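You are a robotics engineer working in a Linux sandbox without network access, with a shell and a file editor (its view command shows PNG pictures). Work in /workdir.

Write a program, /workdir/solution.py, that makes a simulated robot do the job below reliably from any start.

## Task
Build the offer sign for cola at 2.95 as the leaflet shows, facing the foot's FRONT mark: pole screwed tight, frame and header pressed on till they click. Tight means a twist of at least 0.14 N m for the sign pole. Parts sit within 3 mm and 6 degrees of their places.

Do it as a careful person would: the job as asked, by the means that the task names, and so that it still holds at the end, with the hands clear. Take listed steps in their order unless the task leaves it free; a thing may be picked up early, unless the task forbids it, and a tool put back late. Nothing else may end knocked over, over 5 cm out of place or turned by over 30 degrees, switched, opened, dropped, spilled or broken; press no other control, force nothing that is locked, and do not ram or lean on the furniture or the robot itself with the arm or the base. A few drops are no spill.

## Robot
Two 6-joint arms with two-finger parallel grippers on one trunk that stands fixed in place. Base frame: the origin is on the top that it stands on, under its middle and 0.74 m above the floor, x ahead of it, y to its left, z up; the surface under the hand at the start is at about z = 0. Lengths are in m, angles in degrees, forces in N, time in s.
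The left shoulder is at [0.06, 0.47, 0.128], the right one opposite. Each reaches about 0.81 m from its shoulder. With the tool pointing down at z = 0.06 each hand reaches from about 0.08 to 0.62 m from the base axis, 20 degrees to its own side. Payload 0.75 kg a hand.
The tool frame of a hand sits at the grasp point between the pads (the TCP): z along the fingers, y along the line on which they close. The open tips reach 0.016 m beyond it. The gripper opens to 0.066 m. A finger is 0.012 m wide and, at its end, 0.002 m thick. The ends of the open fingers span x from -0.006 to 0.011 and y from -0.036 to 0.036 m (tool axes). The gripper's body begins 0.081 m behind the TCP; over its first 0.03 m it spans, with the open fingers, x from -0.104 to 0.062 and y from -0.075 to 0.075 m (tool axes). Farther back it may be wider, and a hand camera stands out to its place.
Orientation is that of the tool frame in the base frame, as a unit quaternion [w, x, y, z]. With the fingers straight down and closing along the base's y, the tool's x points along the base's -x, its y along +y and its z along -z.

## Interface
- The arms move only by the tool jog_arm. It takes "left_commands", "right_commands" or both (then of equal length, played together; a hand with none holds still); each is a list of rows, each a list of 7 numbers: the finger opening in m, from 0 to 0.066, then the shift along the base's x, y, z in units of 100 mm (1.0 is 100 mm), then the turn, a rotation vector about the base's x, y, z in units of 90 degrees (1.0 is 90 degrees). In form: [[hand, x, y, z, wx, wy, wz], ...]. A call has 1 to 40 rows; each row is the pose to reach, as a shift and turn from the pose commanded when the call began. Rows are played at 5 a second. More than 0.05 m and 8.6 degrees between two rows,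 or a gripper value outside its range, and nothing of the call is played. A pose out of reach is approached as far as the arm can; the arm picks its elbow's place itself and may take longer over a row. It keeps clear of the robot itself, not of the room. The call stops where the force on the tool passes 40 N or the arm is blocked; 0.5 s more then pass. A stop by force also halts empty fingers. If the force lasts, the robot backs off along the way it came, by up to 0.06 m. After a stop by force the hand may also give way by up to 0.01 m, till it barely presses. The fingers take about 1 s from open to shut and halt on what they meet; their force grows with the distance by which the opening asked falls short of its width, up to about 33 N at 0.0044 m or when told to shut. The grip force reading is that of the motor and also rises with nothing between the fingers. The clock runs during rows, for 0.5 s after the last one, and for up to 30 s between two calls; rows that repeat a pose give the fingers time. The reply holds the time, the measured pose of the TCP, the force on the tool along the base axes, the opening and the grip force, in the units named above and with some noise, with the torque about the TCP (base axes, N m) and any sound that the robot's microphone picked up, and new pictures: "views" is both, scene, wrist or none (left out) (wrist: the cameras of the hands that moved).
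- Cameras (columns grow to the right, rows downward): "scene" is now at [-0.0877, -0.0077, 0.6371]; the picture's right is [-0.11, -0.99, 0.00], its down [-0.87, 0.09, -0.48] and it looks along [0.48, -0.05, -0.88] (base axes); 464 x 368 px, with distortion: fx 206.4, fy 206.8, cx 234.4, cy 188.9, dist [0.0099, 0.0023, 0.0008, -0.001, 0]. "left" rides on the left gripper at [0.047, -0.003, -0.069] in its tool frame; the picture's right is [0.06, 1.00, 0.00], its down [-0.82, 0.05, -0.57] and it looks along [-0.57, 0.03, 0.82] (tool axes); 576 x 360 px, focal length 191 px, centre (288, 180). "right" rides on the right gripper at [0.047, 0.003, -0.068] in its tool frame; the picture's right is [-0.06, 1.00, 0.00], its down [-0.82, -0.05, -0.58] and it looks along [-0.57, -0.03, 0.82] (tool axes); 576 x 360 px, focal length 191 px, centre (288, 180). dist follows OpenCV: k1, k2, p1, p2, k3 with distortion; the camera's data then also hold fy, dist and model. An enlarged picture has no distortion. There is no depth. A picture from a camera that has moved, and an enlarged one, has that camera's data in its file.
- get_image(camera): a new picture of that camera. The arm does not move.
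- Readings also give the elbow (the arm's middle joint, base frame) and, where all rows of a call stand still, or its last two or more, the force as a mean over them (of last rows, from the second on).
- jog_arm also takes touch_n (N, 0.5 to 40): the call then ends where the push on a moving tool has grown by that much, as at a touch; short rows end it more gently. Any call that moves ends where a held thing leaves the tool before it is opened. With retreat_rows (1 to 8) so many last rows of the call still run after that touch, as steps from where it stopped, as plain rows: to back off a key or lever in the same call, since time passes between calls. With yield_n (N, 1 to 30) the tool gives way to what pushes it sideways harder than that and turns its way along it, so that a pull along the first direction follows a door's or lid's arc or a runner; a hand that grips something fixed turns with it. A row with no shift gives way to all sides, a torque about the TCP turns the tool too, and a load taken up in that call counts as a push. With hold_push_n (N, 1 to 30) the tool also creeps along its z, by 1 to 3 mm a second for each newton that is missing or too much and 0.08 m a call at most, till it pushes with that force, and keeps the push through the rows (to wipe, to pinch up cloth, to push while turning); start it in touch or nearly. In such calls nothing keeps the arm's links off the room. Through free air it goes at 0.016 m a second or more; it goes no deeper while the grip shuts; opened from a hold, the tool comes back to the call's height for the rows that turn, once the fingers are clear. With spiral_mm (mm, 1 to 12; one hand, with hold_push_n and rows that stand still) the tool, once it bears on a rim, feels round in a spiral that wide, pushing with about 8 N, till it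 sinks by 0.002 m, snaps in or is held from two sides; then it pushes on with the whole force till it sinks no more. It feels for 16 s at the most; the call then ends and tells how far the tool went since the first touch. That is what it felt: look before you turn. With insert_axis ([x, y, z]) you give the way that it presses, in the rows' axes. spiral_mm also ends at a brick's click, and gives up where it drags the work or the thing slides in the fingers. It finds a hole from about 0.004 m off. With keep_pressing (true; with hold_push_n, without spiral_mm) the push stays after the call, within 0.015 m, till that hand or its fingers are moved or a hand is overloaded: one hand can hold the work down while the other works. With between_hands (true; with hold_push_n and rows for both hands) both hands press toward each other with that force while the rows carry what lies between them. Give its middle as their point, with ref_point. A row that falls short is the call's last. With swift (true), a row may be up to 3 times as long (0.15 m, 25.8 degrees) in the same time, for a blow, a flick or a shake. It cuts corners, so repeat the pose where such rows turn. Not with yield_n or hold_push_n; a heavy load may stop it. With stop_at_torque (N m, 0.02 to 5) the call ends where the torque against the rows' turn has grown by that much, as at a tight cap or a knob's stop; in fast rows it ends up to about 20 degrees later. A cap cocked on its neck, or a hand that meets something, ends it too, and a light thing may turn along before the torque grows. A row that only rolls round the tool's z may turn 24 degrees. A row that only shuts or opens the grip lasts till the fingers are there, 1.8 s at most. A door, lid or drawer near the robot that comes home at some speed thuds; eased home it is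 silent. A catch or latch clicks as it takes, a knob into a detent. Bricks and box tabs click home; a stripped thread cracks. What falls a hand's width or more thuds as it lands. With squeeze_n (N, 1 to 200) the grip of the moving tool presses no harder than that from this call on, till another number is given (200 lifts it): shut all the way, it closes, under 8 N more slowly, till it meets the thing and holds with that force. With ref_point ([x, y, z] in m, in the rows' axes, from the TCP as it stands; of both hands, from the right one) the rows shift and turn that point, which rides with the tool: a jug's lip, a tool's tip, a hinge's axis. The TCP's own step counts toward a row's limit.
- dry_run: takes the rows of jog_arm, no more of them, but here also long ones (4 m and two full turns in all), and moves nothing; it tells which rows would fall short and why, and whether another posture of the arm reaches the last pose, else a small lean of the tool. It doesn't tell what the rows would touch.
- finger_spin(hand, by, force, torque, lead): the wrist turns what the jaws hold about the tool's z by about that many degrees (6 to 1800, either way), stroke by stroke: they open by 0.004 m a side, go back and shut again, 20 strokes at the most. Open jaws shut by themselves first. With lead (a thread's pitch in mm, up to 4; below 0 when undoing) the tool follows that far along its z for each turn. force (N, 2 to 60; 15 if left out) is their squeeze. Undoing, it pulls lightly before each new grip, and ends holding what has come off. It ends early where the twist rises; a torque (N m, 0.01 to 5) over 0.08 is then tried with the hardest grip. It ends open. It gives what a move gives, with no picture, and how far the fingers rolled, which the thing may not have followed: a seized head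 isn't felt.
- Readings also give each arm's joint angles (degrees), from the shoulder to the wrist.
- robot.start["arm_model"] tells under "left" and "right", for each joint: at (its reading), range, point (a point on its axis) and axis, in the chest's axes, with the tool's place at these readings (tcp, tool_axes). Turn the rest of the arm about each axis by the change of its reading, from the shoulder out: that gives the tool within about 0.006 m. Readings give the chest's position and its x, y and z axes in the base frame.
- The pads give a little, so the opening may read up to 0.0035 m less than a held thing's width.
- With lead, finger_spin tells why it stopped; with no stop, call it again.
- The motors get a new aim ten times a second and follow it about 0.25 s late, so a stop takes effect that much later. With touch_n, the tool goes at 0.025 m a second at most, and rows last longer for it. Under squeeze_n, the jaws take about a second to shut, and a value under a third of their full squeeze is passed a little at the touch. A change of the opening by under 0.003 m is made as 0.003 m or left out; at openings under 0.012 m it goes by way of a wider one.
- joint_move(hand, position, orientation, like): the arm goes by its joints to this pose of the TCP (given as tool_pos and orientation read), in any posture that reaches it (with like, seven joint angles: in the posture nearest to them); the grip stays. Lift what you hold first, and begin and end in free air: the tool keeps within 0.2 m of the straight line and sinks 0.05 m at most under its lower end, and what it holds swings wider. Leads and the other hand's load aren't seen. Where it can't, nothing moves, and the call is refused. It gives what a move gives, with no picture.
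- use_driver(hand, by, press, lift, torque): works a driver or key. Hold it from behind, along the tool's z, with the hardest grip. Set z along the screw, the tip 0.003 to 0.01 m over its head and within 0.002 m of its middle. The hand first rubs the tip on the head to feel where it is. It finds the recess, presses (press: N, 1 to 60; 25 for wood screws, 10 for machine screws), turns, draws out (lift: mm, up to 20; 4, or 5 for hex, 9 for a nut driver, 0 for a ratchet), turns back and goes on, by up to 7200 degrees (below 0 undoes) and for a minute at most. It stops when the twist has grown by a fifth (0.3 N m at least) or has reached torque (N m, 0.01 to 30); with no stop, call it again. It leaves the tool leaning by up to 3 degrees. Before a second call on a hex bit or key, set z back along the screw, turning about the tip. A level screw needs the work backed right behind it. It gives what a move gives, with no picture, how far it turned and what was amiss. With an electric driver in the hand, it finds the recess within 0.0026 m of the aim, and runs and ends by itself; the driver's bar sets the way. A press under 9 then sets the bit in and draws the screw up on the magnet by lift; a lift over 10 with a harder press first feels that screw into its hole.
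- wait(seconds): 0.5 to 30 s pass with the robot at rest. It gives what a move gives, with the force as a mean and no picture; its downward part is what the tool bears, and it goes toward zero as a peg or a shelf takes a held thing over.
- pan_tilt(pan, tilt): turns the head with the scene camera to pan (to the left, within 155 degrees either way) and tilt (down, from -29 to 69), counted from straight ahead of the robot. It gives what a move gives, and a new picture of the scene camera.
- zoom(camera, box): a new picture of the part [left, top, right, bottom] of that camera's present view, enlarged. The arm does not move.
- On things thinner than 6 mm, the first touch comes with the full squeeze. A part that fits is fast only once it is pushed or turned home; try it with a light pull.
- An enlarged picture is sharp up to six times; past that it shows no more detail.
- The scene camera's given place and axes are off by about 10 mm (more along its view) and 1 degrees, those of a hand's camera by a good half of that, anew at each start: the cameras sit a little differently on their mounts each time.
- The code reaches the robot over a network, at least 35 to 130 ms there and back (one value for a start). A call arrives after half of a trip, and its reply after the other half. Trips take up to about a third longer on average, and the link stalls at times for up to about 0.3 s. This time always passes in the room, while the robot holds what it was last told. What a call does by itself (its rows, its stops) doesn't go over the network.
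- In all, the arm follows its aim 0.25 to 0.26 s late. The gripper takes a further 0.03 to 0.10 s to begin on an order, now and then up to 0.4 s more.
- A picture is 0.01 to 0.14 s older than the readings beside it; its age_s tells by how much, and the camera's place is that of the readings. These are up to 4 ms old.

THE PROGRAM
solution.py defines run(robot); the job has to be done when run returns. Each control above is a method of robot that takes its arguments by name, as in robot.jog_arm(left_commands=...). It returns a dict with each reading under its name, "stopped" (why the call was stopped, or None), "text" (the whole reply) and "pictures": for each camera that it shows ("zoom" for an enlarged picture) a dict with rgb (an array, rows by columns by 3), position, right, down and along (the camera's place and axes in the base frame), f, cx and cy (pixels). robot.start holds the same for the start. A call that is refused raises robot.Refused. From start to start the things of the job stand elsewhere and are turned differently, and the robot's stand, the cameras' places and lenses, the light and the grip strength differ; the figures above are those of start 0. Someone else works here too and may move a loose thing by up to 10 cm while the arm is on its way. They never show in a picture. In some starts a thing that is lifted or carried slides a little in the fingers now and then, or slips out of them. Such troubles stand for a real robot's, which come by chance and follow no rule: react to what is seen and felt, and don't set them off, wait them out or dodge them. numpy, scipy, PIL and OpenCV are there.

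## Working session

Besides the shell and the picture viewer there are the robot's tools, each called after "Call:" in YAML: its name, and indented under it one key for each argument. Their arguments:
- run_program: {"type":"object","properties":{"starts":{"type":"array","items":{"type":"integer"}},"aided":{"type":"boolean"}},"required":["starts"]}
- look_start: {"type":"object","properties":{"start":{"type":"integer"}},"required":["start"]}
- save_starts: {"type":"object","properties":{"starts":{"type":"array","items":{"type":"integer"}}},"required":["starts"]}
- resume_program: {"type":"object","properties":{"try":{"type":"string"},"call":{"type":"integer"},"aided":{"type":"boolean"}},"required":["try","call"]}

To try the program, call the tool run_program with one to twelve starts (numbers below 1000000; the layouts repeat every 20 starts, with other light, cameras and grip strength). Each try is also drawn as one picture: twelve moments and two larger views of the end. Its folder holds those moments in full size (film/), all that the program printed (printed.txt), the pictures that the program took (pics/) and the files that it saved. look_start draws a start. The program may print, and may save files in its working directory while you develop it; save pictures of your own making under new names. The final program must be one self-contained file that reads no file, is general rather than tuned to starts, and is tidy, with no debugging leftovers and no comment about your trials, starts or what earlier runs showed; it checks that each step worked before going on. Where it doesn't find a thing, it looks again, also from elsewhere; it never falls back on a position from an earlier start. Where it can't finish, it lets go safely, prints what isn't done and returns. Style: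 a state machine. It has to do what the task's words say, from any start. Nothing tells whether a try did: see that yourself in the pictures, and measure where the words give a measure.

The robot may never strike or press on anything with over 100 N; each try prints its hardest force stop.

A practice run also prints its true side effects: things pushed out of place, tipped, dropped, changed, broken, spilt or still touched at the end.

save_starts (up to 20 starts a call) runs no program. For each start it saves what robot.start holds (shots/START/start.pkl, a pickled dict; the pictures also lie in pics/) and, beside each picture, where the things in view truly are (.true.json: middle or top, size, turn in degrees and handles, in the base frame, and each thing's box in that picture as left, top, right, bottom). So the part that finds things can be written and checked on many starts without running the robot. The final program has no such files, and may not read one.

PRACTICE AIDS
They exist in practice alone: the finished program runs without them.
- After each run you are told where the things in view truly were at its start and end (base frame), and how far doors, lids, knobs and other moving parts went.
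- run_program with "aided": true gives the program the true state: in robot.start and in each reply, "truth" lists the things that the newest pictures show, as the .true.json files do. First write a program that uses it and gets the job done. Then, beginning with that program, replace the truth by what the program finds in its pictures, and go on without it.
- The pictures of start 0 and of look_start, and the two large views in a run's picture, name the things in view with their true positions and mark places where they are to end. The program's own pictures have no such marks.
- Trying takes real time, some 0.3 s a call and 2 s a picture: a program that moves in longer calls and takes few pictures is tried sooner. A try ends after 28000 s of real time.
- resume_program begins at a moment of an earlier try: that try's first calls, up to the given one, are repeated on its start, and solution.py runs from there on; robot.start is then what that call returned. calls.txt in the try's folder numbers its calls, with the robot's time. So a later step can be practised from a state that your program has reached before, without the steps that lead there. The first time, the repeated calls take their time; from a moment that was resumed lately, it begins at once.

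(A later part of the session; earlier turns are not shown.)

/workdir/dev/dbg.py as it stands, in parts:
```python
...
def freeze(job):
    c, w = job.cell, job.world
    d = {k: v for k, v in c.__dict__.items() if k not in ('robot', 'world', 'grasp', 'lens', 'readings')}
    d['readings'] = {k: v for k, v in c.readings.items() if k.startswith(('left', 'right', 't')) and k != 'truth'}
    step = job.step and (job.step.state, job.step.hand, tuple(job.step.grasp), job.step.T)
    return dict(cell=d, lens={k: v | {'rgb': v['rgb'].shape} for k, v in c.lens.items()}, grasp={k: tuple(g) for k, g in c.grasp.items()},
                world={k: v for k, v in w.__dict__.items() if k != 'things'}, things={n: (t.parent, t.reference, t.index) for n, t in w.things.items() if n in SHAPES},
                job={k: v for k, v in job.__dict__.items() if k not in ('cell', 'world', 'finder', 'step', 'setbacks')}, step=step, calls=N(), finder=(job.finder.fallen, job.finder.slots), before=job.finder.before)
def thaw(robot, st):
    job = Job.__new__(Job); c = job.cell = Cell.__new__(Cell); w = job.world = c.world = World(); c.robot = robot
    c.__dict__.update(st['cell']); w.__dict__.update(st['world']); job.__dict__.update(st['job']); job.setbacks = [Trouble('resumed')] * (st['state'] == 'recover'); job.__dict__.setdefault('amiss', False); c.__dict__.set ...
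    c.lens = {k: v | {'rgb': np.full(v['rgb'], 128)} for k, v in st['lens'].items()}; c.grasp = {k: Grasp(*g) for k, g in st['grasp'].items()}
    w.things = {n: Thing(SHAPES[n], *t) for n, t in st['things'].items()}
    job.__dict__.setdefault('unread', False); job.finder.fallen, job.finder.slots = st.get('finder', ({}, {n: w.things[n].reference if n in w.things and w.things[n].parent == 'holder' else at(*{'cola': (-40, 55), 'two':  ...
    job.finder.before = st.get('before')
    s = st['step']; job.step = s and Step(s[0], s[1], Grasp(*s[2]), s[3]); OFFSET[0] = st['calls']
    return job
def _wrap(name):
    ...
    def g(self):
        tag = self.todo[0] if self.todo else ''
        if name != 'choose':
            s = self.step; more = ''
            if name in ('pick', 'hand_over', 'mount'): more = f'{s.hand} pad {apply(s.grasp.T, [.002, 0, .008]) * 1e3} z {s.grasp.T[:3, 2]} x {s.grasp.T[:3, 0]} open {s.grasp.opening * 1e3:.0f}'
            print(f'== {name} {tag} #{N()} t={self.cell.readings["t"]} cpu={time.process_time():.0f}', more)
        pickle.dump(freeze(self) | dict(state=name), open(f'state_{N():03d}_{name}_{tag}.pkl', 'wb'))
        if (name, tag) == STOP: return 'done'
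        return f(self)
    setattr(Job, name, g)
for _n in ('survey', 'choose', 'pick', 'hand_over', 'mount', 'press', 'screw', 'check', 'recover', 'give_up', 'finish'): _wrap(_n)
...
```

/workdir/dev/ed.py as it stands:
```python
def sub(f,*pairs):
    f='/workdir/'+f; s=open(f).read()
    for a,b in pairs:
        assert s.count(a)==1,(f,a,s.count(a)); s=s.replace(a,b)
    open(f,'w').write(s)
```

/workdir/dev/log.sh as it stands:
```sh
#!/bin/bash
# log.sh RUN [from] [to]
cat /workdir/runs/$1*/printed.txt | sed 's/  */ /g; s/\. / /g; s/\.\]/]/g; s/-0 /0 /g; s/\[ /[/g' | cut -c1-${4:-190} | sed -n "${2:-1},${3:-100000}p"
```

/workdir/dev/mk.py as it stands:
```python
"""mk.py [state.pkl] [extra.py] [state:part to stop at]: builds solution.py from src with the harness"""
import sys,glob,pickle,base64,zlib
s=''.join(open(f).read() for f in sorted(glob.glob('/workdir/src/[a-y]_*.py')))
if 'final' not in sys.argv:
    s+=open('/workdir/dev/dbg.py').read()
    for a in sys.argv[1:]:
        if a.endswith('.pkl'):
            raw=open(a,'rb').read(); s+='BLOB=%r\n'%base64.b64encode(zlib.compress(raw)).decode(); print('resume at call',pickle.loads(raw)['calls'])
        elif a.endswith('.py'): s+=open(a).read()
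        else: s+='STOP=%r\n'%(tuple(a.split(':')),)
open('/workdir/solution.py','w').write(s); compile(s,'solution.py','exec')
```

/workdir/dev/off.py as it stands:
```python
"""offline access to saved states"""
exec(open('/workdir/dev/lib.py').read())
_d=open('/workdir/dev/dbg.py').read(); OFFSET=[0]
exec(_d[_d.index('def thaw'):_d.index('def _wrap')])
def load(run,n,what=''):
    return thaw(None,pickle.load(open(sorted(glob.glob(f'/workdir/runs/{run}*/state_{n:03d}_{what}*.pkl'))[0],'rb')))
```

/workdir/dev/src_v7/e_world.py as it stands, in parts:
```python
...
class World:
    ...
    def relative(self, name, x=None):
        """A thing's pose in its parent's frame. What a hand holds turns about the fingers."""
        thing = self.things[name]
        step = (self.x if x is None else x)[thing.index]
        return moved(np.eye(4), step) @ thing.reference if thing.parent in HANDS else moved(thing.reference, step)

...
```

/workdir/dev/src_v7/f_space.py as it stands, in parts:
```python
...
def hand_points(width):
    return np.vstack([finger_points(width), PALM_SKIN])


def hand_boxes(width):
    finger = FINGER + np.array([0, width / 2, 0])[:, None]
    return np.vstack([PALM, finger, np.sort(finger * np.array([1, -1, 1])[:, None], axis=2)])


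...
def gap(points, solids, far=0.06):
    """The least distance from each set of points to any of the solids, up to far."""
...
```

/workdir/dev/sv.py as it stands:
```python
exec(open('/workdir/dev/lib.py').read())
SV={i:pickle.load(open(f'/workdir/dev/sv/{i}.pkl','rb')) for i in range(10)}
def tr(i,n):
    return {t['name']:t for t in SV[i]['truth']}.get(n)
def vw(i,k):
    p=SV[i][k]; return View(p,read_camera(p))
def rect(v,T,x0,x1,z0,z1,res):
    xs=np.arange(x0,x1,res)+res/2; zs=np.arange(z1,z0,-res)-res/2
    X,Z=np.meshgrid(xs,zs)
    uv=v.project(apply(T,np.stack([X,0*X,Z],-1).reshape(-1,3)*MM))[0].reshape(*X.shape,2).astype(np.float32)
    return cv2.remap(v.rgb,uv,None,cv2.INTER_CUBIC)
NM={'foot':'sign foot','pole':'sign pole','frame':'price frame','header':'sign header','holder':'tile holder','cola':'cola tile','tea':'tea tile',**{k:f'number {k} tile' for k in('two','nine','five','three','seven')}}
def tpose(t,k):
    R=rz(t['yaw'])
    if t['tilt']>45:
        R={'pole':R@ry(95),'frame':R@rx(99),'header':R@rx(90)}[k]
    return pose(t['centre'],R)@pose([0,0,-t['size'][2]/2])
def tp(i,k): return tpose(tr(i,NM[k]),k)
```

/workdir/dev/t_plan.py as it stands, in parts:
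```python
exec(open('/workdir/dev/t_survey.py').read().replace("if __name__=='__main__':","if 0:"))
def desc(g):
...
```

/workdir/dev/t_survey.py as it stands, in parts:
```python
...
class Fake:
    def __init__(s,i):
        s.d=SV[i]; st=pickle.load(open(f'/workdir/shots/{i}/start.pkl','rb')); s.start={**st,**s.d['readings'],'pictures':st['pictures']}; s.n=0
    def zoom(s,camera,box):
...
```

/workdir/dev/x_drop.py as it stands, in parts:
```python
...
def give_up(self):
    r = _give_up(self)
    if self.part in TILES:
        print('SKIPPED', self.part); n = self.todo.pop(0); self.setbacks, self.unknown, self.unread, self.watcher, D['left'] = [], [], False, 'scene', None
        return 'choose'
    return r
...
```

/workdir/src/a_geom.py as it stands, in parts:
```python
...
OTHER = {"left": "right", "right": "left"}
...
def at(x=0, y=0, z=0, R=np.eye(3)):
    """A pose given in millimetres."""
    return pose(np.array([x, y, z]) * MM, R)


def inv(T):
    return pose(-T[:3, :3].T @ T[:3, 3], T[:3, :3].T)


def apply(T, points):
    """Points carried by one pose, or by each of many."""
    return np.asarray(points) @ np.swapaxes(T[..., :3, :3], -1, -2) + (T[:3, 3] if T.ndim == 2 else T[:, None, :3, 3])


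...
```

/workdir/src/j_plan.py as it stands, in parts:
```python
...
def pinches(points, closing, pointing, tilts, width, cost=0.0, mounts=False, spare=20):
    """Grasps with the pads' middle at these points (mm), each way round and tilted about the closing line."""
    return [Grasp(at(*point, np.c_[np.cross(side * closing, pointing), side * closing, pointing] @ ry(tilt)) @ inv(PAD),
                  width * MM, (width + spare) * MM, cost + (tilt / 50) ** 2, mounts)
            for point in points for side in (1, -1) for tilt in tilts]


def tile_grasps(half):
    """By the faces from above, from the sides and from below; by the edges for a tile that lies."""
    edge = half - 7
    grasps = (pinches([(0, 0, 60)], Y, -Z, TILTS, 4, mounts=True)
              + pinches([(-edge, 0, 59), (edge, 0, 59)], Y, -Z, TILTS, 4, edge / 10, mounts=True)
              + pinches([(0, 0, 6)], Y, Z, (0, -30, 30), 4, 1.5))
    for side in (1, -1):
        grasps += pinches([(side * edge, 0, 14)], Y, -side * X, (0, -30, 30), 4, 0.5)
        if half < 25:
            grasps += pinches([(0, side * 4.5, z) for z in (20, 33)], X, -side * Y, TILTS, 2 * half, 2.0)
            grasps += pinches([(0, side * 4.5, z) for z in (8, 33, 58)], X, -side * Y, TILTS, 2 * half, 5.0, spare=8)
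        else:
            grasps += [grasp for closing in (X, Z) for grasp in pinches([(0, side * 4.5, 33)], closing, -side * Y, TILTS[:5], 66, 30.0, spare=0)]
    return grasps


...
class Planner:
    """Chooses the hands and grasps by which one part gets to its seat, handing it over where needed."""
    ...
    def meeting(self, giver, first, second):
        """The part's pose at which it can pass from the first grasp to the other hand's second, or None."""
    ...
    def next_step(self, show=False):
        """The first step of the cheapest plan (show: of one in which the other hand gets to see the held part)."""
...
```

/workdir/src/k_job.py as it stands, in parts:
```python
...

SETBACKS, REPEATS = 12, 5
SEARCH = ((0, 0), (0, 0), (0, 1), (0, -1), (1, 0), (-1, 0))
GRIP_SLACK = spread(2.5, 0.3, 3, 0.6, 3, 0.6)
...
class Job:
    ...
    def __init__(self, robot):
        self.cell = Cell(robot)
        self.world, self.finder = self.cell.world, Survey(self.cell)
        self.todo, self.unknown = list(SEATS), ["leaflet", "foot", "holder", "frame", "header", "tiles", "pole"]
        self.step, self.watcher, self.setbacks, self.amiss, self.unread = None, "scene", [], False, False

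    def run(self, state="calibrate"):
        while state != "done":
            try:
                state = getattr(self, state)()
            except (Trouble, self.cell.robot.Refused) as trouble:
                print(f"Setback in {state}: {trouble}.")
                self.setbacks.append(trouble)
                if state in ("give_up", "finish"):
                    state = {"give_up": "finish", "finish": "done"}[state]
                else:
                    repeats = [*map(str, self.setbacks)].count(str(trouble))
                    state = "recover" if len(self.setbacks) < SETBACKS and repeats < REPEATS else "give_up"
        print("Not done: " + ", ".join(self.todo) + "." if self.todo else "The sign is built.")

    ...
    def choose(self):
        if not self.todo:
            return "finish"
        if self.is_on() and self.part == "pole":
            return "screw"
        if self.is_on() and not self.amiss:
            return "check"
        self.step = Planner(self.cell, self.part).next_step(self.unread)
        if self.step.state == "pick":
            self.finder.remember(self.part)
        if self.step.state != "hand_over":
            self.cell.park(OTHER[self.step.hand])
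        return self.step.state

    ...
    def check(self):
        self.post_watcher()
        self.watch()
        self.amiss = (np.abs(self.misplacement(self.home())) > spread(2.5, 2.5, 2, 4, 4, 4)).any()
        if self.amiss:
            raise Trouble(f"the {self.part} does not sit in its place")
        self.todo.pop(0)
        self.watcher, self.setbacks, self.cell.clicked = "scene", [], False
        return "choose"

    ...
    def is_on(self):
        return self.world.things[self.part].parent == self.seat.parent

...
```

```bash
cd /workdir; export OMP_NUM_THREADS=1 OPENBLAS_NUM_THREADS=1
python3 - <<'E'
s=open('dev/t_survey.py').read()
s=s.replace("s.d=SV[i]; st=","s.d=SV.get(i,{'readings':{}}); st=")
open('dev/t_survey.py','w').write(s)
E
timeout 550 python3 dev/t_plan.py 10 11 12 13 14 15 16 17 18 19 > /tmp/p1.txt 2>&1; sleep 5; cat /tmp/p0.txt /tmp/p1.txt
```

```text
== 0 pole l 0,0,44/60 M q3=97 e28 L40 3s; frame l 65,14,9/90 HO r 0,0,14/10 M q3=95 e53 L36 2s; cola r 0,0,60/0 M q3=93 e14 L45 2s; two r 0,0,60/15 M q3=94 e16 L40 1s; nine r 0,0,60/0 M q3=65 e10 L28 2s; five r 9,0,59/15 M q3=69 e11 L28 1s; header l 65,3,19/90 HO r 0,0,27/15 M q3=89 e15 L40 2s
== 1 pole l 0,0,44/75 M q3=129 e20 L36 3s; frame l 0,0,14/0 M q3=88 e49 L30 1s; cola r 26,0,59/45 M q3=59 e32 L20 2s; two r 0,0,60/45 M q3=57 e30 L24 2s; nine l 0,0,60/45 M q3=71 e18 L26 7s; five l 0,0,60/30 M q3=80 e30 L24 1s; header l 0,0,27/15 M q3=81 e41 L26 1s
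== 2 pole l 0,0,9/90 HO r 0,0,44/30 M q3=97 e24 L29 12s; frame l 0,0,14/0 M q3=94 e52 L29 1s; cola r 0,0,60/15 M q3=87 e56 L43 1s; two r 0,0,60/15 M q3=71 e45 L46 11s; nine r 0,0,60/30 M q3=76 e44 L46 19s; five r 0,0,60/30 M q3=62 e36 L37 19s; header l 0,0,27/15 M q3=95 e55 L29 1s
== 3 pole l 0,0,44/45 M q3=75 e30 L34 3s; frame l -80,0,14/45 HO r 0,0,14/10 M q3=102 e27 L50 3s; cola r 0,0,60/15 M q3=85 e23 L34 1s; two r 0,0,60/15 M q3=97 e28 L44 1s; nine r 0,0,60/0 M q3=94 e24 L50 1s; five r 0,0,60/0 M q3=102 e27 L50 1s; header l -65,3,19/90 HO r 0,0,27/15 M q3=94 e27 L39 3s
== 4 pole l 0,0,44/75 M q3=117 e29 L47 3s; frame l 0,0,14/0 M q3=89 e27 L33 1s; cola r 0,0,60/30 M q3=59 e33 L20 5s; two r 0,0,60/30 M q3=79 e43 L26 3s; nine r 0,0,60/30 M q3=91 e39 L33 1s; five r 0,0,60/15 M q3=85 e54 L43 1s; header l 0,0,27/15 M q3=89 e33 L33 1s
== 5 pole l 0,0,44/75 M q3=66 e16 L37 2s; frame l 0,0,14/10 M q3=63 e33 L20 1s; cola r 26,0,59/30 M q3=59 e33 L36 2s; two r 0,0,60/30 M q3=66 e39 L36 7s; nine r 0,0,60/30 M q3=73 e44 L27 2s; five r 0,0,60/30 M q3=78 e47 L27 2s; header l 0,0,27/30 M q3=77 e48 L20 1s
== 6 pole l 0,0,9/90 HO r 0,0,44/0 M q3=109 e17 L48 4s; frame l -80,0,14/45 HO r 0,0,14/10 M q3=109 e55 L25 2s; cola r 0,0,60/0 M q3=91 e43 L20 1s; two r 0,0,60/0 M q3=97 e44 L25 1s; nine r 0,0,60/0 M q3=101 e45 L25 1s; five r 0,0,60/0 M q3=103 e45 L25 1s; header l 65,3,19/90 HO r 0,0,27/15 M q3=88 e31 L25 1s
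== 7 pole r 0,0,44/45 M q3=120 e14 L24 3s; frame l -80,0,14/45 HO r 0,0,14/10 M q3=64 e32 L20 3s; cola r 0,0,60/0 M q3=85 e16 L20 1s; two r 0,0,60/15 M q3=86 e18 L24 1s; nine r 0,0,60/15 M q3=74 e15 L24 1s; five r 0,0,60/15 M q3=61 e13 L24 1s; header l 65,3,19/90 HO r 0,0,27/15 M q3=81 e17 L24 1s
== 10 pole l 0,0,9/105 HO r 0,0,44/0 M q3=86 e34 L37 5s; frame l -65,14,9/90 HO r 0,0,14/0 M q3=82 e45 L26 2s; cola r 0,0,60/0 M q3=90 e13 L42 2s; two r 0,0,60/15 M q3=91 e15 L26 2s; nine r 0,0,60/15 M q3=79 e12 L21 2s; five r 0,0,60/15 HO l 9,0,14/90 HO r 0,0,60/30 M q3=84 e43 L20 4s; header l 0,0,27/15 M q3=68 e42 L21 1s
== 11 pole l 0,0,9/90 HO r 0,0,44/0 M q3=66 e17 L25 4s; frame l -65,14,9/90 HO r 0,0,14/10 M q3=75 e40 L21 3s; cola r 0,0,60/30 M q3=72 e43 L20 1s; two r 0,0,60/30 M q3=89 e40 L21 1s; nine r 0,0,60/15 M q3=84 e54 L21 1s; five r 0,0,60/15 M q3=94 e56 L25 1s; header l 0,0,27/30 M q3=60 e34 L38 5s
== 12 pole l 0,0,44/60 M q3=105 e42 L35 3s; frame l -65,14,9/90 HO r 0,0,14/10 M q3=86 e47 L20 1s; cola r 0,0,60/15 M q3=73 e43 L20 1s; two r 0,0,60/0 M q3=72 e36 L20 1s; nine r 0,0,60/0 M q3=77 e38 L20 1s; five r 0,0,60/0 M q3=80 e39 L20 1s; header l 0,0,27/30 M q3=84 e49 L20 1s
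== 13 pole l 0,0,44/0 M q3=70 e18 L53 4s; frame l 0,0,14/10 M q3=78 e42 L24 1s; cola r 0,0,60/30 M q3=71 e42 L30 1s; two r 0,0,60/15 M q3=69 e43 L30 1s; nine r 0,0,60/15 M q3=77 e47 L30 1s; five r 0,0,60/15 M q3=83 e48 L30 2s; header l 0,0,27/30 M q3=89 e43 L20 1s
== 14 pole l 0,0,44/75 M q3=125 e22 L53 3s; frame l -65,14,9/90 HO r 0,0,14/10 M q3=67 e36 L29 1s; cola r 0,0,60/30 M q3=62 e36 L23 2s; two r 0,0,60/30 M q3=69 e42 L29 2s; nine r 0,0,60/15 M q3=65 e39 L29 2s; five r 0,0,60/15 M q3=69 e40 L27 2s; header l 0,0,27/0 M q3=68 e32 L20 1s
== 15 pole l 0,0,44/75 M q3=114 e30 L28 3s; frame l 0,0,14/0 M q3=80 e31 L39 1s; cola r 0,0,60/15 M q3=90 e57 L35 1s; two r 0,0,60/15 M q3=74 e47 L28 2s; nine r 0,0,60/30 M q3=79 e42 L22 2s; five r 0,0,60/0 HO l 9,0,14/90 HO r 0,0,60/30 M q3=67 e40 L20 7s; header l 65,3,19/90 HO r 0,0,27/30 M q3=87 e44 L22 2s
== 16 pole l 0,0,44/0 M q3=95 e18 L41 3s; frame l -65,14,9/90 HO r 0,0,14/10 M q3=49 e23 L24 1s; cola r -26,0,59/15 HO l 26,0,59/45 M q3=101 e55 L21 4s; two l -9,0,59/45 HO r 9,0,14/90 HO l 0,0,60/0 M q3=83 e40 L21 5s; nine l -9,0,59/30 M q3=77 e25 L26 1s; five l 0,0,60/30 M q3=84 e29 L26 2s; header l 65,3,19/90 HO r -60,0,11/180 HO l 0,0,27/15 M q3=86 e43 L26 2s
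== 17 pole r 0,0,44/60 M q3=119 e36 L36 3s; frame l -80,0,14/45 HO r 0,0,14/10 M q3=102 e51 L20 2s; cola r 0,0,60/0 M q3=101 e45 L20 1s; two r 0,0,60/0 M q3=97 e44 L20 1s; nine r 0,0,60/0 M q3=93 e43 L20 1s; five r 0,0,60/0 M q3=88 e42 L20 1s; header l -60,0,27/30 HO r 0,0,27/30 M q3=84 e24 L20 2s
== 18 pole l 0,0,44/45 M q3=129 e24 L54 3s; frame l 0,0,14/0 M q3=94 e52 L32 1s; cola l 0,0,60/30 M q3=120 e41 L32 1s; two r 0,0,60/30 M q3=82 e42 L25 3s; nine r 0,0,60/15 M q3=77 e49 L32 7s; five r 0,0,60/15 M q3=88 e56 L40 3s; header l 0,0,27/15 M q3=95 e27 L32 1s
== 19 pole l 0,0,44/60 M q3=97 e37 L48 3s; frame l 65,14,9/90 HO r 0,0,14/10 M q3=72 e39 L21 1s; cola r 0,0,60/15 M q3=80 e49 L25 1s; two r 0,0,60/30 M q3=82 e49 L21 1s; nine r 0,0,60/30 M q3=74 e44 L21 1s; five r 0,0,60/30 M q3=63 e37 L21 1s; header l 65,3,19/90 HO r 0,0,27/30 M q3=78 e50 L21 1s
```

```bash
cd /workdir; cat /tmp/p0.txt | tail -2; for r in runs/0{18,2,3}*; do f=$r/printed.txt; if grep -q "left the hand\|leaves the tool\|left the tool\|slipped" $f 2>/dev/null; then case $r in *034*|*035*|*036*) continue;; esac; echo "=== $r"; grep -n -B6 -m1 "left the hand\|leaves the tool\|left the tool\|slipped" $f | cut -c1-170; fi; done 2>/dev/null | head -120
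```

```text
== 8 pole l 0,0,9/90 HO r 0,0,44/0 M q3=102 e34 L68 4s; frame l -80,0,14/45 HO r 0,0,14/10 M q3=100 e56 L20 2s; cola r 0,0,60/0 M q3=86 e41 L20 1s; two r 0,0,60/0 M q3=90 e42 L20 1s; nine r 0,0,60/0 M q3=92 e43 L20 2s; five r 0,0,60/0 M q3=92 e43 L20 1s; header l -65,4,19/90 HO r 0,0,27/30 M q3=93 e41 L20 3s
== 9 pole l 0,0,9/90 HO r 0,0,44/30 M q3=96 e30 L22 4s; === runs/023_start0
86-    #133 arrive left: [-2.6  2.4 -4.5] [-1.   1.  -2.2] [ 0.   0.   0.1 -0.  -0.1  0.1]
87-    #134 left sees frame: q 0.97 off [-0.   0.5 -0.   0.  -0.  -0. ] chi 0 
88-      there? True [-0.8  0.8  0.4  0.  -0.2 -0. ]
89-    #136 left shut on 17.3 force 32.6
90-    #138 left sees frame: q 0.92 off [ 0.1  3.3  0.3  0.8 -0.   0.7] chi 1 
91-== hand_over frame #138 t=258.9 cpu=38 right pad [ 0.  0. 14.] z [ 0.2  0.  -1. ] x [-1.   0.  -0.2] open 44
92:    #139 jog_arm t=262.1 stopped=stopped in row 9 (left hand): the held thing left the tool; the commanded pose is now the measured one | 
=== runs/028_start30
42-    #80 right sees foot: q 0.93 off [-0.1  0.5  1.   0.2  0.   0. ] chi 1 
43-    #80 right sees pole: q 0.54 off [ 0.1  0.2 -1.4  0.3 -0.1  0. ] chi 2 
44-    #83 left sees foot: q 0.89 off [ 0.1 -0.4  0.1  0.   0.  -0.1] chi 2 
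45-    #83 left sees pole: q 0.74 off [-0.   0.1 -0.2  0.1 -0.   0. ] chi 0 
46-    #83 MISPLACED [-0.1 -1.1 12.  -0.  -0.3  0.2] in hand [ 0.3 -0.1  0.5  0.1  0.  -0. ]
47-      there? True [-0.1 -1.1 -4.  -0.  -0.3  0.2]
48:    #84 jog_arm t=161.1 stopped=stopped in row 9 (right hand): the held thing left the tool; the commanded pose is now the measured one | 
=== runs/028_start36
368-    #563 left sees header: q 0.97 off [ 0.1 -0.1  0.1 -0.1 -0.  -0. ] chi 0 
369-      there? False [  1.4 -10.  -27.7   1.2   0.2  -0.4]
370-    #566 arrive left: [ -1.2 -10.   -0.6] [ 1.2 -1.6 -1.1] [ 1.1 -0.   0.9 -0.   0.3 -0.1]
371-    #568 left sees header: q 0.95 off [ 0.2  0.  -0.4  0.   0.   0. ] chi 0 
372-      there? True [ 1.  -0.2  0.9 -0.   0.2 -0.1]
373-    #570 left shut on 37.1 force 33.4
374:    #571 jog_arm t=980.0 stopped=stopped in row 6 (left hand): the held thing left the tool; the commanded pose is now the measured one | 
=== runs/033_start118
21-    #30 arrive left: [-0.7 -0.3 -2.1] [-1.6 -1.1 -1.1] [-1.6 -0.2 -0.8] [-0.3 -0.5  1.3 -0.   0.1  0. ]
22-    #32 left sees pole: q 0.61 off [-0.1  0.5  0.3 -0.2 -0.   0.1] chi 1 
23-      there? True [ 0.1 -0.   1.7  0.1  0.2 -0.2]
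24-    #34 left shut on 20.4 force 32.9
25-    #37 left sees pole: q 0.57 off [ 0.1 -0.3  0.8 -0.  -0.2  0.3] chi 0 
26-== mount pole #37 t=59.0 cpu=21 left pad [ 1.3  0.1 45.2] z [ 0.7  0.  -0.7] x [ 0.7 -0.   0.7] open 42
27:    #38 jog_arm t=66.2 stopped=stopped in row 25 (left hand): the held thing left the tool; the commanded pose is now the measured one | heard: thud
=== runs/033_start119
22-    #32 left sees pole: q 0.73 off [ 0.8 -0.5  0.3  0.4  0.3 -0.2] chi 2 
23-      there? False [ 0.3  2.   1.9  0.3 -0.4 -0. ]
24-    #36 arrive left: [-0.2  1.9  0.2] [0.1 1.4 0.5] [0.1 1.2 0.8] [-0.7 -0.  -0.3 -0.   0.   0.1]
25-    #38 left sees pole: q 0.74 off [ 0.4  0.2  0.2  0.1  0.1 -0.1] chi 1 
26-      there? True [-0.5  0.4  0.2  0.1  0.   0.1]
27-    #40 left shut on 20.5 force 33.1
28:    #41 jog_arm t=67.8 stopped=stopped in row 7 (left hand): the held thing left the tool; the commanded pose is now the measured one | 
```

```bash
cd /workdir; cat dev/ed.py; python3 - <<'E'
exec(open('dev/ed.py').read())
sub('src/k_job.py',
("SETBACKS, REPEATS = 12, 5\n","SETBACKS, REPEATS, CHOICES = 12, 5, 40\n"),
("""        self.step, self.watcher, self.setbacks, self.amiss, self.unread = None, "scene", [], False, False
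""","""        self.step, self.watcher, self.setbacks, self.choices, self.amiss, self.unread = None, "scene", [], 0, False, False
"""),
("except (Trouble, self.cell.robot.Refused) as trouble:","except Exception as trouble:"),
("""            return "finish"
        if self.is_on() and self.part""","""            return "finish"
        self.choices += 1
        if self.choices > CHOICES:
            return "give_up"
        if self.is_on() and self.part"""),
("""self.watcher, self.setbacks, self.cell.clicked = "scene", [], False""","""self.watcher, self.setbacks, self.choices, self.cell.clicked = "scene", [], 0, False"""))
sub('dev/dbg.py',
("        return f(self)\n","""        try: return f(self)
        except Exception as e:
            if not isinstance(e, Trouble):
                import traceback; print('Error', traceback.format_exc()[-900:])
            raise
"""),
("job.__dict__.setdefault('unread', False);","job.__dict__.setdefault('unread', False); job.__dict__.setdefault('choices', 0); job.finder.tried = st.get('tried', []);"),
("before=job.finder.before)","before=job.finder.before, tried=job.finder.tried)"))
sub('dev/x_drop.py',("n = self.todo.pop(0); ","n = self.todo.pop(0); self.choices = 0; "))
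E
python3 dev/mk.py dev/x_drop.py; export OMP_NUM_THREADS=1 OPENBLAS_NUM_THREADS=1; ls runs/036_start112/state_54*; python3 - <<'E'
exec(open('/workdir/dev/off.py').read())
for n in (541,545):
  for f in sorted(glob.glob(f'runs/036_start112/state_{n}_choose*')):
    job=thaw(None,pickle.load(open(f,'rb'))); t=time.time()
    try:
        s=Planner(job.cell,job.part).next_step(job.unread); print(f,s.state,s.hand,apply(s.grasp.T,[.002,0,.008])*1e3,s.grasp.T[:3,2],time.time()-t)
    except Trouble as e: print(f,e,time.time()-t)
E
```

```text
def sub(f,*pairs):
    f='/workdir/'+f; s=open(f).read()
    for a,b in pairs:
        assert s.count(a)==1,(f,a,s.count(a)); s=s.replace(a,b)
    open(f,'w').write(s)
runs/036_start112/state_541_choose_cola.pkl
runs/036_start112/state_541_recover_cola.pkl
runs/036_start112/state_545_choose_cola.pkl
runs/036_start112/state_545_give_up_cola.pkl
runs/036_start112/state_545_recover_cola.pkl
runs/036_start112/state_545_survey_cola.pkl
runs/036_start112/state_549_choose_two.pkl
runs/036_start112/state_541_choose_cola.pkl the cola cannot be brought to its place from where it is 0.37743091583251953
runs/036_start112/state_545_choose_cola.pkl the cola cannot be brought to its place from where it is 0.3567667007446289
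```

```bash
cd /workdir; export OMP_NUM_THREADS=1 OPENBLAS_NUM_THREADS=1; python3 - <<'E'
exec(open('/workdir/dev/off.py').read())
job=thaw(None,pickle.load(open('runs/036_start112/state_541_choose_cola.pkl','rb'))); w=job.world
print(w.things['cola'].parent, job.unread); G=inv(w.relative('cola')); print(G, apply(G,[.002,0,.008])*1e3, job.cell.grasp)
P=Planner(job.cell,'cola'); h=w.things['cola'].parent
g0=job.cell.grasp[h]._replace(T=G)
for g in P.grasps:
    if g.opening>g.width:
        tools = {h: np.array([g0.T @ at(z=-back) for back in (0, 25, 50)]), OTHER[h]: np.array([g.T @ at(z=-back) for back in (0, 45, 90)])}
        a=gap(apply(tools[h], hand_points(g0.opening)), [(g.T, hand_boxes(g.opening))]).min(); b=gap(apply(tools[OTHER[h]], hand_points(g.opening)), [(g0.T, hand_boxes(g0.opening))]).min()
        if min(a,b)>.005: print((apply(g.T,[.002,0,.008])*1e3).round(), g.T[:3,2].round(2), g.T[:3,0].round(1),'%.0f %.0f'%(a*1e3,b*1e3), P.meeting(h,g0,g) is not None)
E
dev/log.sh 036_start112 1 100000 170 | grep -n "#5[234][0-9]" | tail -32
```

```text
left False
[[-0.999  0.005  0.037  0.001]
 [-0.037 -0.01  -0.999  0.013]
 [-0.005 -1.     0.01   0.033]
 [ 0.     0.     0.     1.   ]] [-0.452  5.144 33.038] {'left': Grasp(T=array([[ 0.   ,  1.   ,  0.   ,  0.   ],
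       [ 0.   ,  0.   , -1.   ,  0.013],
       [-1.   ,  0.   ,  0.   ,  0.035],
       [ 0.   ,  0.   ,  0.   ,  1.   ]]), width=0.066, opening=0.066, cost=30.0, mounts=False), 'right': Grasp(T=array([[-0.966,  0.   , -0.259,  0.004],
       [ 0.   ,  1.   ,  0.   ,  0.   ],
       [ 0.259,  0.   , -0.966,  0.067],
       [ 0.   ,  0.   ,  0.   ,  1.   ]]), width=0.004, opening=0.024, cost=0.09, mounts=True)}
[-26.   0.  59.] [ 0.71  0.   -0.71] [0.7 0.  0.7] 5 5 False
[26.  0. 59.] [-0.71  0.   -0.71] [-0.7  0.   0.7] 5 5 False
[26.  0. 14.] [-1.  0.  0.] [0. 0. 1.] 9 9 False
[26.  0. 14.] [-0.87  0.   -0.5 ] [-0.5  0.   0.9] 10 10 False
[26.  0. 14.] [-0.87  0.    0.5 ] [0.5 0.  0.9] 8 8 False
[26.  0. 14.] [-1.  0.  0.] [ 0.  0. -1.] 8 8 False
[26.  0. 14.] [-0.87  0.    0.5 ] [-0.5  0.  -0.9] 8 8 False
[26.  0. 14.] [-0.87  0.   -0.5 ] [ 0.5  0.  -0.9] 10 10 False
[-26.   0.  14.] [1. 0. 0.] [ 0.  0. -1.] 9 9 False
[-26.   0.  14.] [0.87 0.   0.5 ] [ 0.5  0.  -0.9] 9 9 False
[-26.   0.  14.] [ 0.87  0.   -0.5 ] [-0.5  0.  -0.9] 10 10 False
[-26.   0.  14.] [1. 0. 0.] [0. 0. 1.] 10 10 False
[-26.   0.  14.] [ 0.87  0.   -0.5 ] [0.5 0.  0.9] 10 10 False
[-26.   0.  14.] [0.87 0.   0.5 ] [-0.5  0.   0.9] 9 9 False
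455: #521 left sees cola: q 0.82 off [0.1 -0.1 0.3 0 0.1 0 ] chi 0 
457: #522 straddle off [-0.7 -0.2 -1.2 0.3 -0.3 -0.2] F [1.4, -4.1, -1.5]
458: #524 straddle off [-0.9 0.6 -0.5 0.3 -0.4 0.1] F [1.4, 0.4, 2.2]
459: #526 straddle off [0.2 -3 -1.8 0.3 -0.4 0 ] F [-2.6, 2.4, -0.1]
460: #528 straddle off [-1 -3.6 -2.5 0.9 0.2 0 ] F [-1.6, 2.4, 1.1]
461: #530 left shut on 65.0 force 31.9
462: #533 left sees cola: q 0.64 off [1.4 1 1.1 -0.9 2.2 0.1] chi 2 
463:== hand_over cola #533 t=1286.3 cpu=533 right pad [0 0 60] z [-0.3 0 -1 ] x [-1 0 0.3] open 24
464: #536 left sees cola: q 0.69 off [0 0.1 -0.1 0 0.1 0 ] chi 0 
465: #540 right sees cola: q 0.74 off [-3 3.4 -1.2 0.2 -0.4 0.7] chi 2 
466: #541 right reads cola: True turned [-14.4 -65 -60.6]
468:== recover cola #541 t=1305.4 cpu=538 
469:== survey cola #545 t=1321.4 cpu=538 
471:== recover cola #545 t=1321.4 cpu=538 
472:== survey cola #545 t=1321.4 cpu=538 
474:== recover cola #545 t=1321.4 cpu=539 
475:== survey cola #545 t=1321.4 cpu=539 
477:== recover cola #545 t=1321.4 cpu=539 
478:== survey cola #545 t=1321.4 cpu=539 
480:== give_up cola #545 t=1321.4 cpu=539 
```

```bash
cd /workdir; export OMP_NUM_THREADS=1 OPENBLAS_NUM_THREADS=1; python3 - <<'E'
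exec(open('dev/ed.py').read())
sub('src/j_plan.py',
("""        grasps += pinches([(side * edge, 0, 14)], Y, -side * X, (0, -30, 30), 4, 0.5)
""","""        for z, cost in ((14, 0.5), (33, 3.0), (52, 3.0)):
            grasps += pinches([(side * edge, 0, z)], Y, -side * X, (0, -30, 30), 4, cost)
"""))
exec(open('/workdir/dev/off.py').read())
for n in (541,545):
  for f in sorted(glob.glob(f'runs/036_start112/state_{n}_choose*')):
    job=thaw(None,pickle.load(open(f,'rb'))); t=time.time()
    try:
        s=Planner(job.cell,job.part).next_step(job.unread); print(f,s.state,s.hand,apply(s.grasp.T,[.002,0,.008])*1e3,s.grasp.T[:3,2],time.time()-t)
    except Trouble as e: print(f,e,time.time()-t)
E
python3 dev/mk.py dev/x_drop.py
```

```text
runs/036_start112/state_541_choose_cola.pkl hand_over right [26.  0. 33.] [-1.  0.  0.] 0.4457376003265381
runs/036_start112/state_545_choose_cola.pkl hand_over right [26.  0. 33.] [-1.  0.  0.] 0.4207179546356201
```

Call:
run_program:
  starts: [112]
  aided: true

```text
start 112: the program ran to its end; ended at 3537 s after 1283 calls; force stops 0; side effects: none; picture: runs/037_start112/film.png
truly, at the start (base frame, m): sign foot middle [0.181, -0.011, 0.016], turned -36.0 degrees; cola tile middle [0.183, -0.216, 0.043], turned -101.0 degrees; number two tile middle [0.112, -0.296, 0.043], turned -101.0 degrees; number nine tile middle [0.062, -0.265, 0.043], turned -101.0 degrees; number five tile middle [0.131, -0.194, 0.043], turned -101.0 degrees; sign pole middle [0.035, 0.12, 0.013], turned 129.0 degrees; price frame middle [0.241, 0.212, 0.008], turned 102.0 degrees; sign header middle [0.339, 0.235, 0.019], turned -92.0 degrees; leaflet middle [0.496, -0.012, 0.133], turned -97.0 degrees; tea tile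 middle [0.168, -0.294, 0.043], turned -101.0 degrees; number seven tile middle [0.121, -0.245, 0.043], turned -101.0 degrees; tile holder middle [0.121, -0.245, 0.011], turned -101.0 degrees; number three tile middle [0.073, -0.206, 0.043], turned -101.0 degrees
truly, at the end (base frame, m): sign foot middle [0.181, -0.011, 0.016], turned -36.0 degrees; cola tile middle [0.047, 0.065, 0.002], turned 138.0 degrees; number two tile middle [0.177, -0.008, 0.131], turned -36.0 degrees; number nine tile middle [0.213, -0.034, 0.131], turned -36.0 degrees; number five tile middle [0.244, -0.056, 0.131], turned -36.0 degrees; sign pole middle [0.181, -0.011, 0.055], turned 161.0 degrees; price frame middle [0.181, -0.011, 0.123], turned -36.0 degrees; sign header middle [0.181, -0.011, 0.176], turned 144.0 degrees; tea tile middle [0.166, -0.301, 0.043], turned -100.0 degrees; number seven tile middle [0.119, -0.252, 0.043], turned -100.0 degrees; tile holder middle [0.119, -0.252, 0.011], turned -100.0 degrees; number three tile middle [0.071, -0.213, 0.043], turned -100.0 degrees
    #1251 left sees foot: q 1.18 off [-0.8  0.4  0.5  0.   0.1 -0.1] chi 0 
    #1251 left sees frame: q 0.00 off [0. 0. 0. 0. 0. 0.] chi 0 REJECTED
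    #1251 left sees header: q 0.78 off [ 0.5 -0.4  0.1  0.   0.1  0.1] chi 0 
    #1254 right sees foot: q 0.00 off [0. 0. 0. 0. 0. 0.] chi 0 REJECTED
    #1254 right sees frame: q 1.02 off [ 0.2 -0.3  0.1  0.1 -0.1 -0.1] chi 4 
    #1254 right sees header: q 0.82 off [ 0.2  0.7  0.2  0.   0.2 -0.1] chi 1 
      frame on foot [-0.1 -0.   0.5 -0.1  0.1  0.2]
    #1254 MISPLACED [ 0.7 -0.  13.4 -0.1 -0.1 -0.2] in hand [ 3.9 -0.1 -2.3  0.1 -0.2  0. ]
      there? True [ 0.7 -0.  -1.6 -0.1 -0.1 -0.2]
    #1261 arrive left: [-0.3  1.  -2.2] [ 0.9 -0.  -3.8] [ 1.3 -0.1  2.8] [-1.  -0.4  2.5] [0.7 0.  2.3] [-1.   0.8 -0.3] [-0.2 -0.9 -3.   0.2  0.1 -0.1]
    #1262 push -6: off [ 0.6  0.8  1.5 -0.4 -0.1  0. ] F [1.0, -5.4, 12.8]
    #1265 left sees foot: q 1.17 off [ 0.2 -0.3  0.5 -0.1 -0.  -0.1] chi 0 
    #1265 left sees frame: q 0.00 off [0. 0. 0. 0. 0. 0.] chi 0 REJECTED
    #1265 left sees header: q 0.82 off [-0.2  0.1  0.2 -0.1 -0.2  0.1] chi 0 
    #1268 right sees foot: q 0.00 off [0. 0. 0. 0. 0. 0.] chi 0 REJECTED
    #1268 right sees frame: q 1.02 off [-0.2 -0.1  0.   0.  -0.1  0.1] chi 1 
    #1268 right sees header: q 0.88 off [-0.4 -0.2  0.1  0.2  0.   0. ] chi 0 
      frame on foot [-0.1 -0.1  0.5 -0.1  0.1  0.2]
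    #1268 MISPLACED [-0.2  0.9  1.3 -0.2 -0.   0.3] in hand [ 4.2 -0.1 -2.6  0.  -0.1 -0. ]
== press header #1268 t=3510.6 cpu=1325 
    #1270 push -12: off [ 0.3  1.4  1.3 -0.3 -0.1  0.2] F [3.3, -11.3, 18.9]
    #1271 push -17: off [ 0.3  1.5  1.3 -0.3 -0.1  0.2] F [2.7, -5.7, 18.4]
    #1272 jog_arm t=3518.3 stopped=None | heard: snap
    #1272 push -22: off [ 0.6  1.2  0.4 -0.3  0.   0.1] F [4.8, -14.4, 25.2]
== check header #1275 t=3523.9 cpu=1325 
    #1278 left sees foot: q 1.14 off [ 0.3 -0.1 -0.4 -0.   0.1 -0.1] chi 0 
    #1278 left sees frame: q 0.90 off [-0.2 -0.2 -0.1  0.1 -0.1 -0. ] chi 0 
    #1278 left sees header: q 0.90 off [ 0.6  0.2  0.6 -0.   0.5  0.1] chi 1 
    #1281 right sees foot: q 0.00 off [0. 0. 0. 0. 0. 0.] chi 0 REJECTED
    #1281 right sees frame: q 1.01 off [-0.1 -0.   0.   0.1 -0.  -0. ] chi 0 
    #1281 right sees header: q 0.84 off [ 0.2 -0.3  0.1  0.1  0.1  0. ] chi 1 
      frame on foot [-0.1 -0.1  0.5 -0.   0.1  0.2]
    #1281 MISPLACED [ 0.3  0.3  0.4 -0.1  0.2  0.2]  [ 0.3  0.3  0.4 -0.1  0.2  0.2]
== finish  #1281 t=3527.1 cpu=1327 
The sign is built.
```

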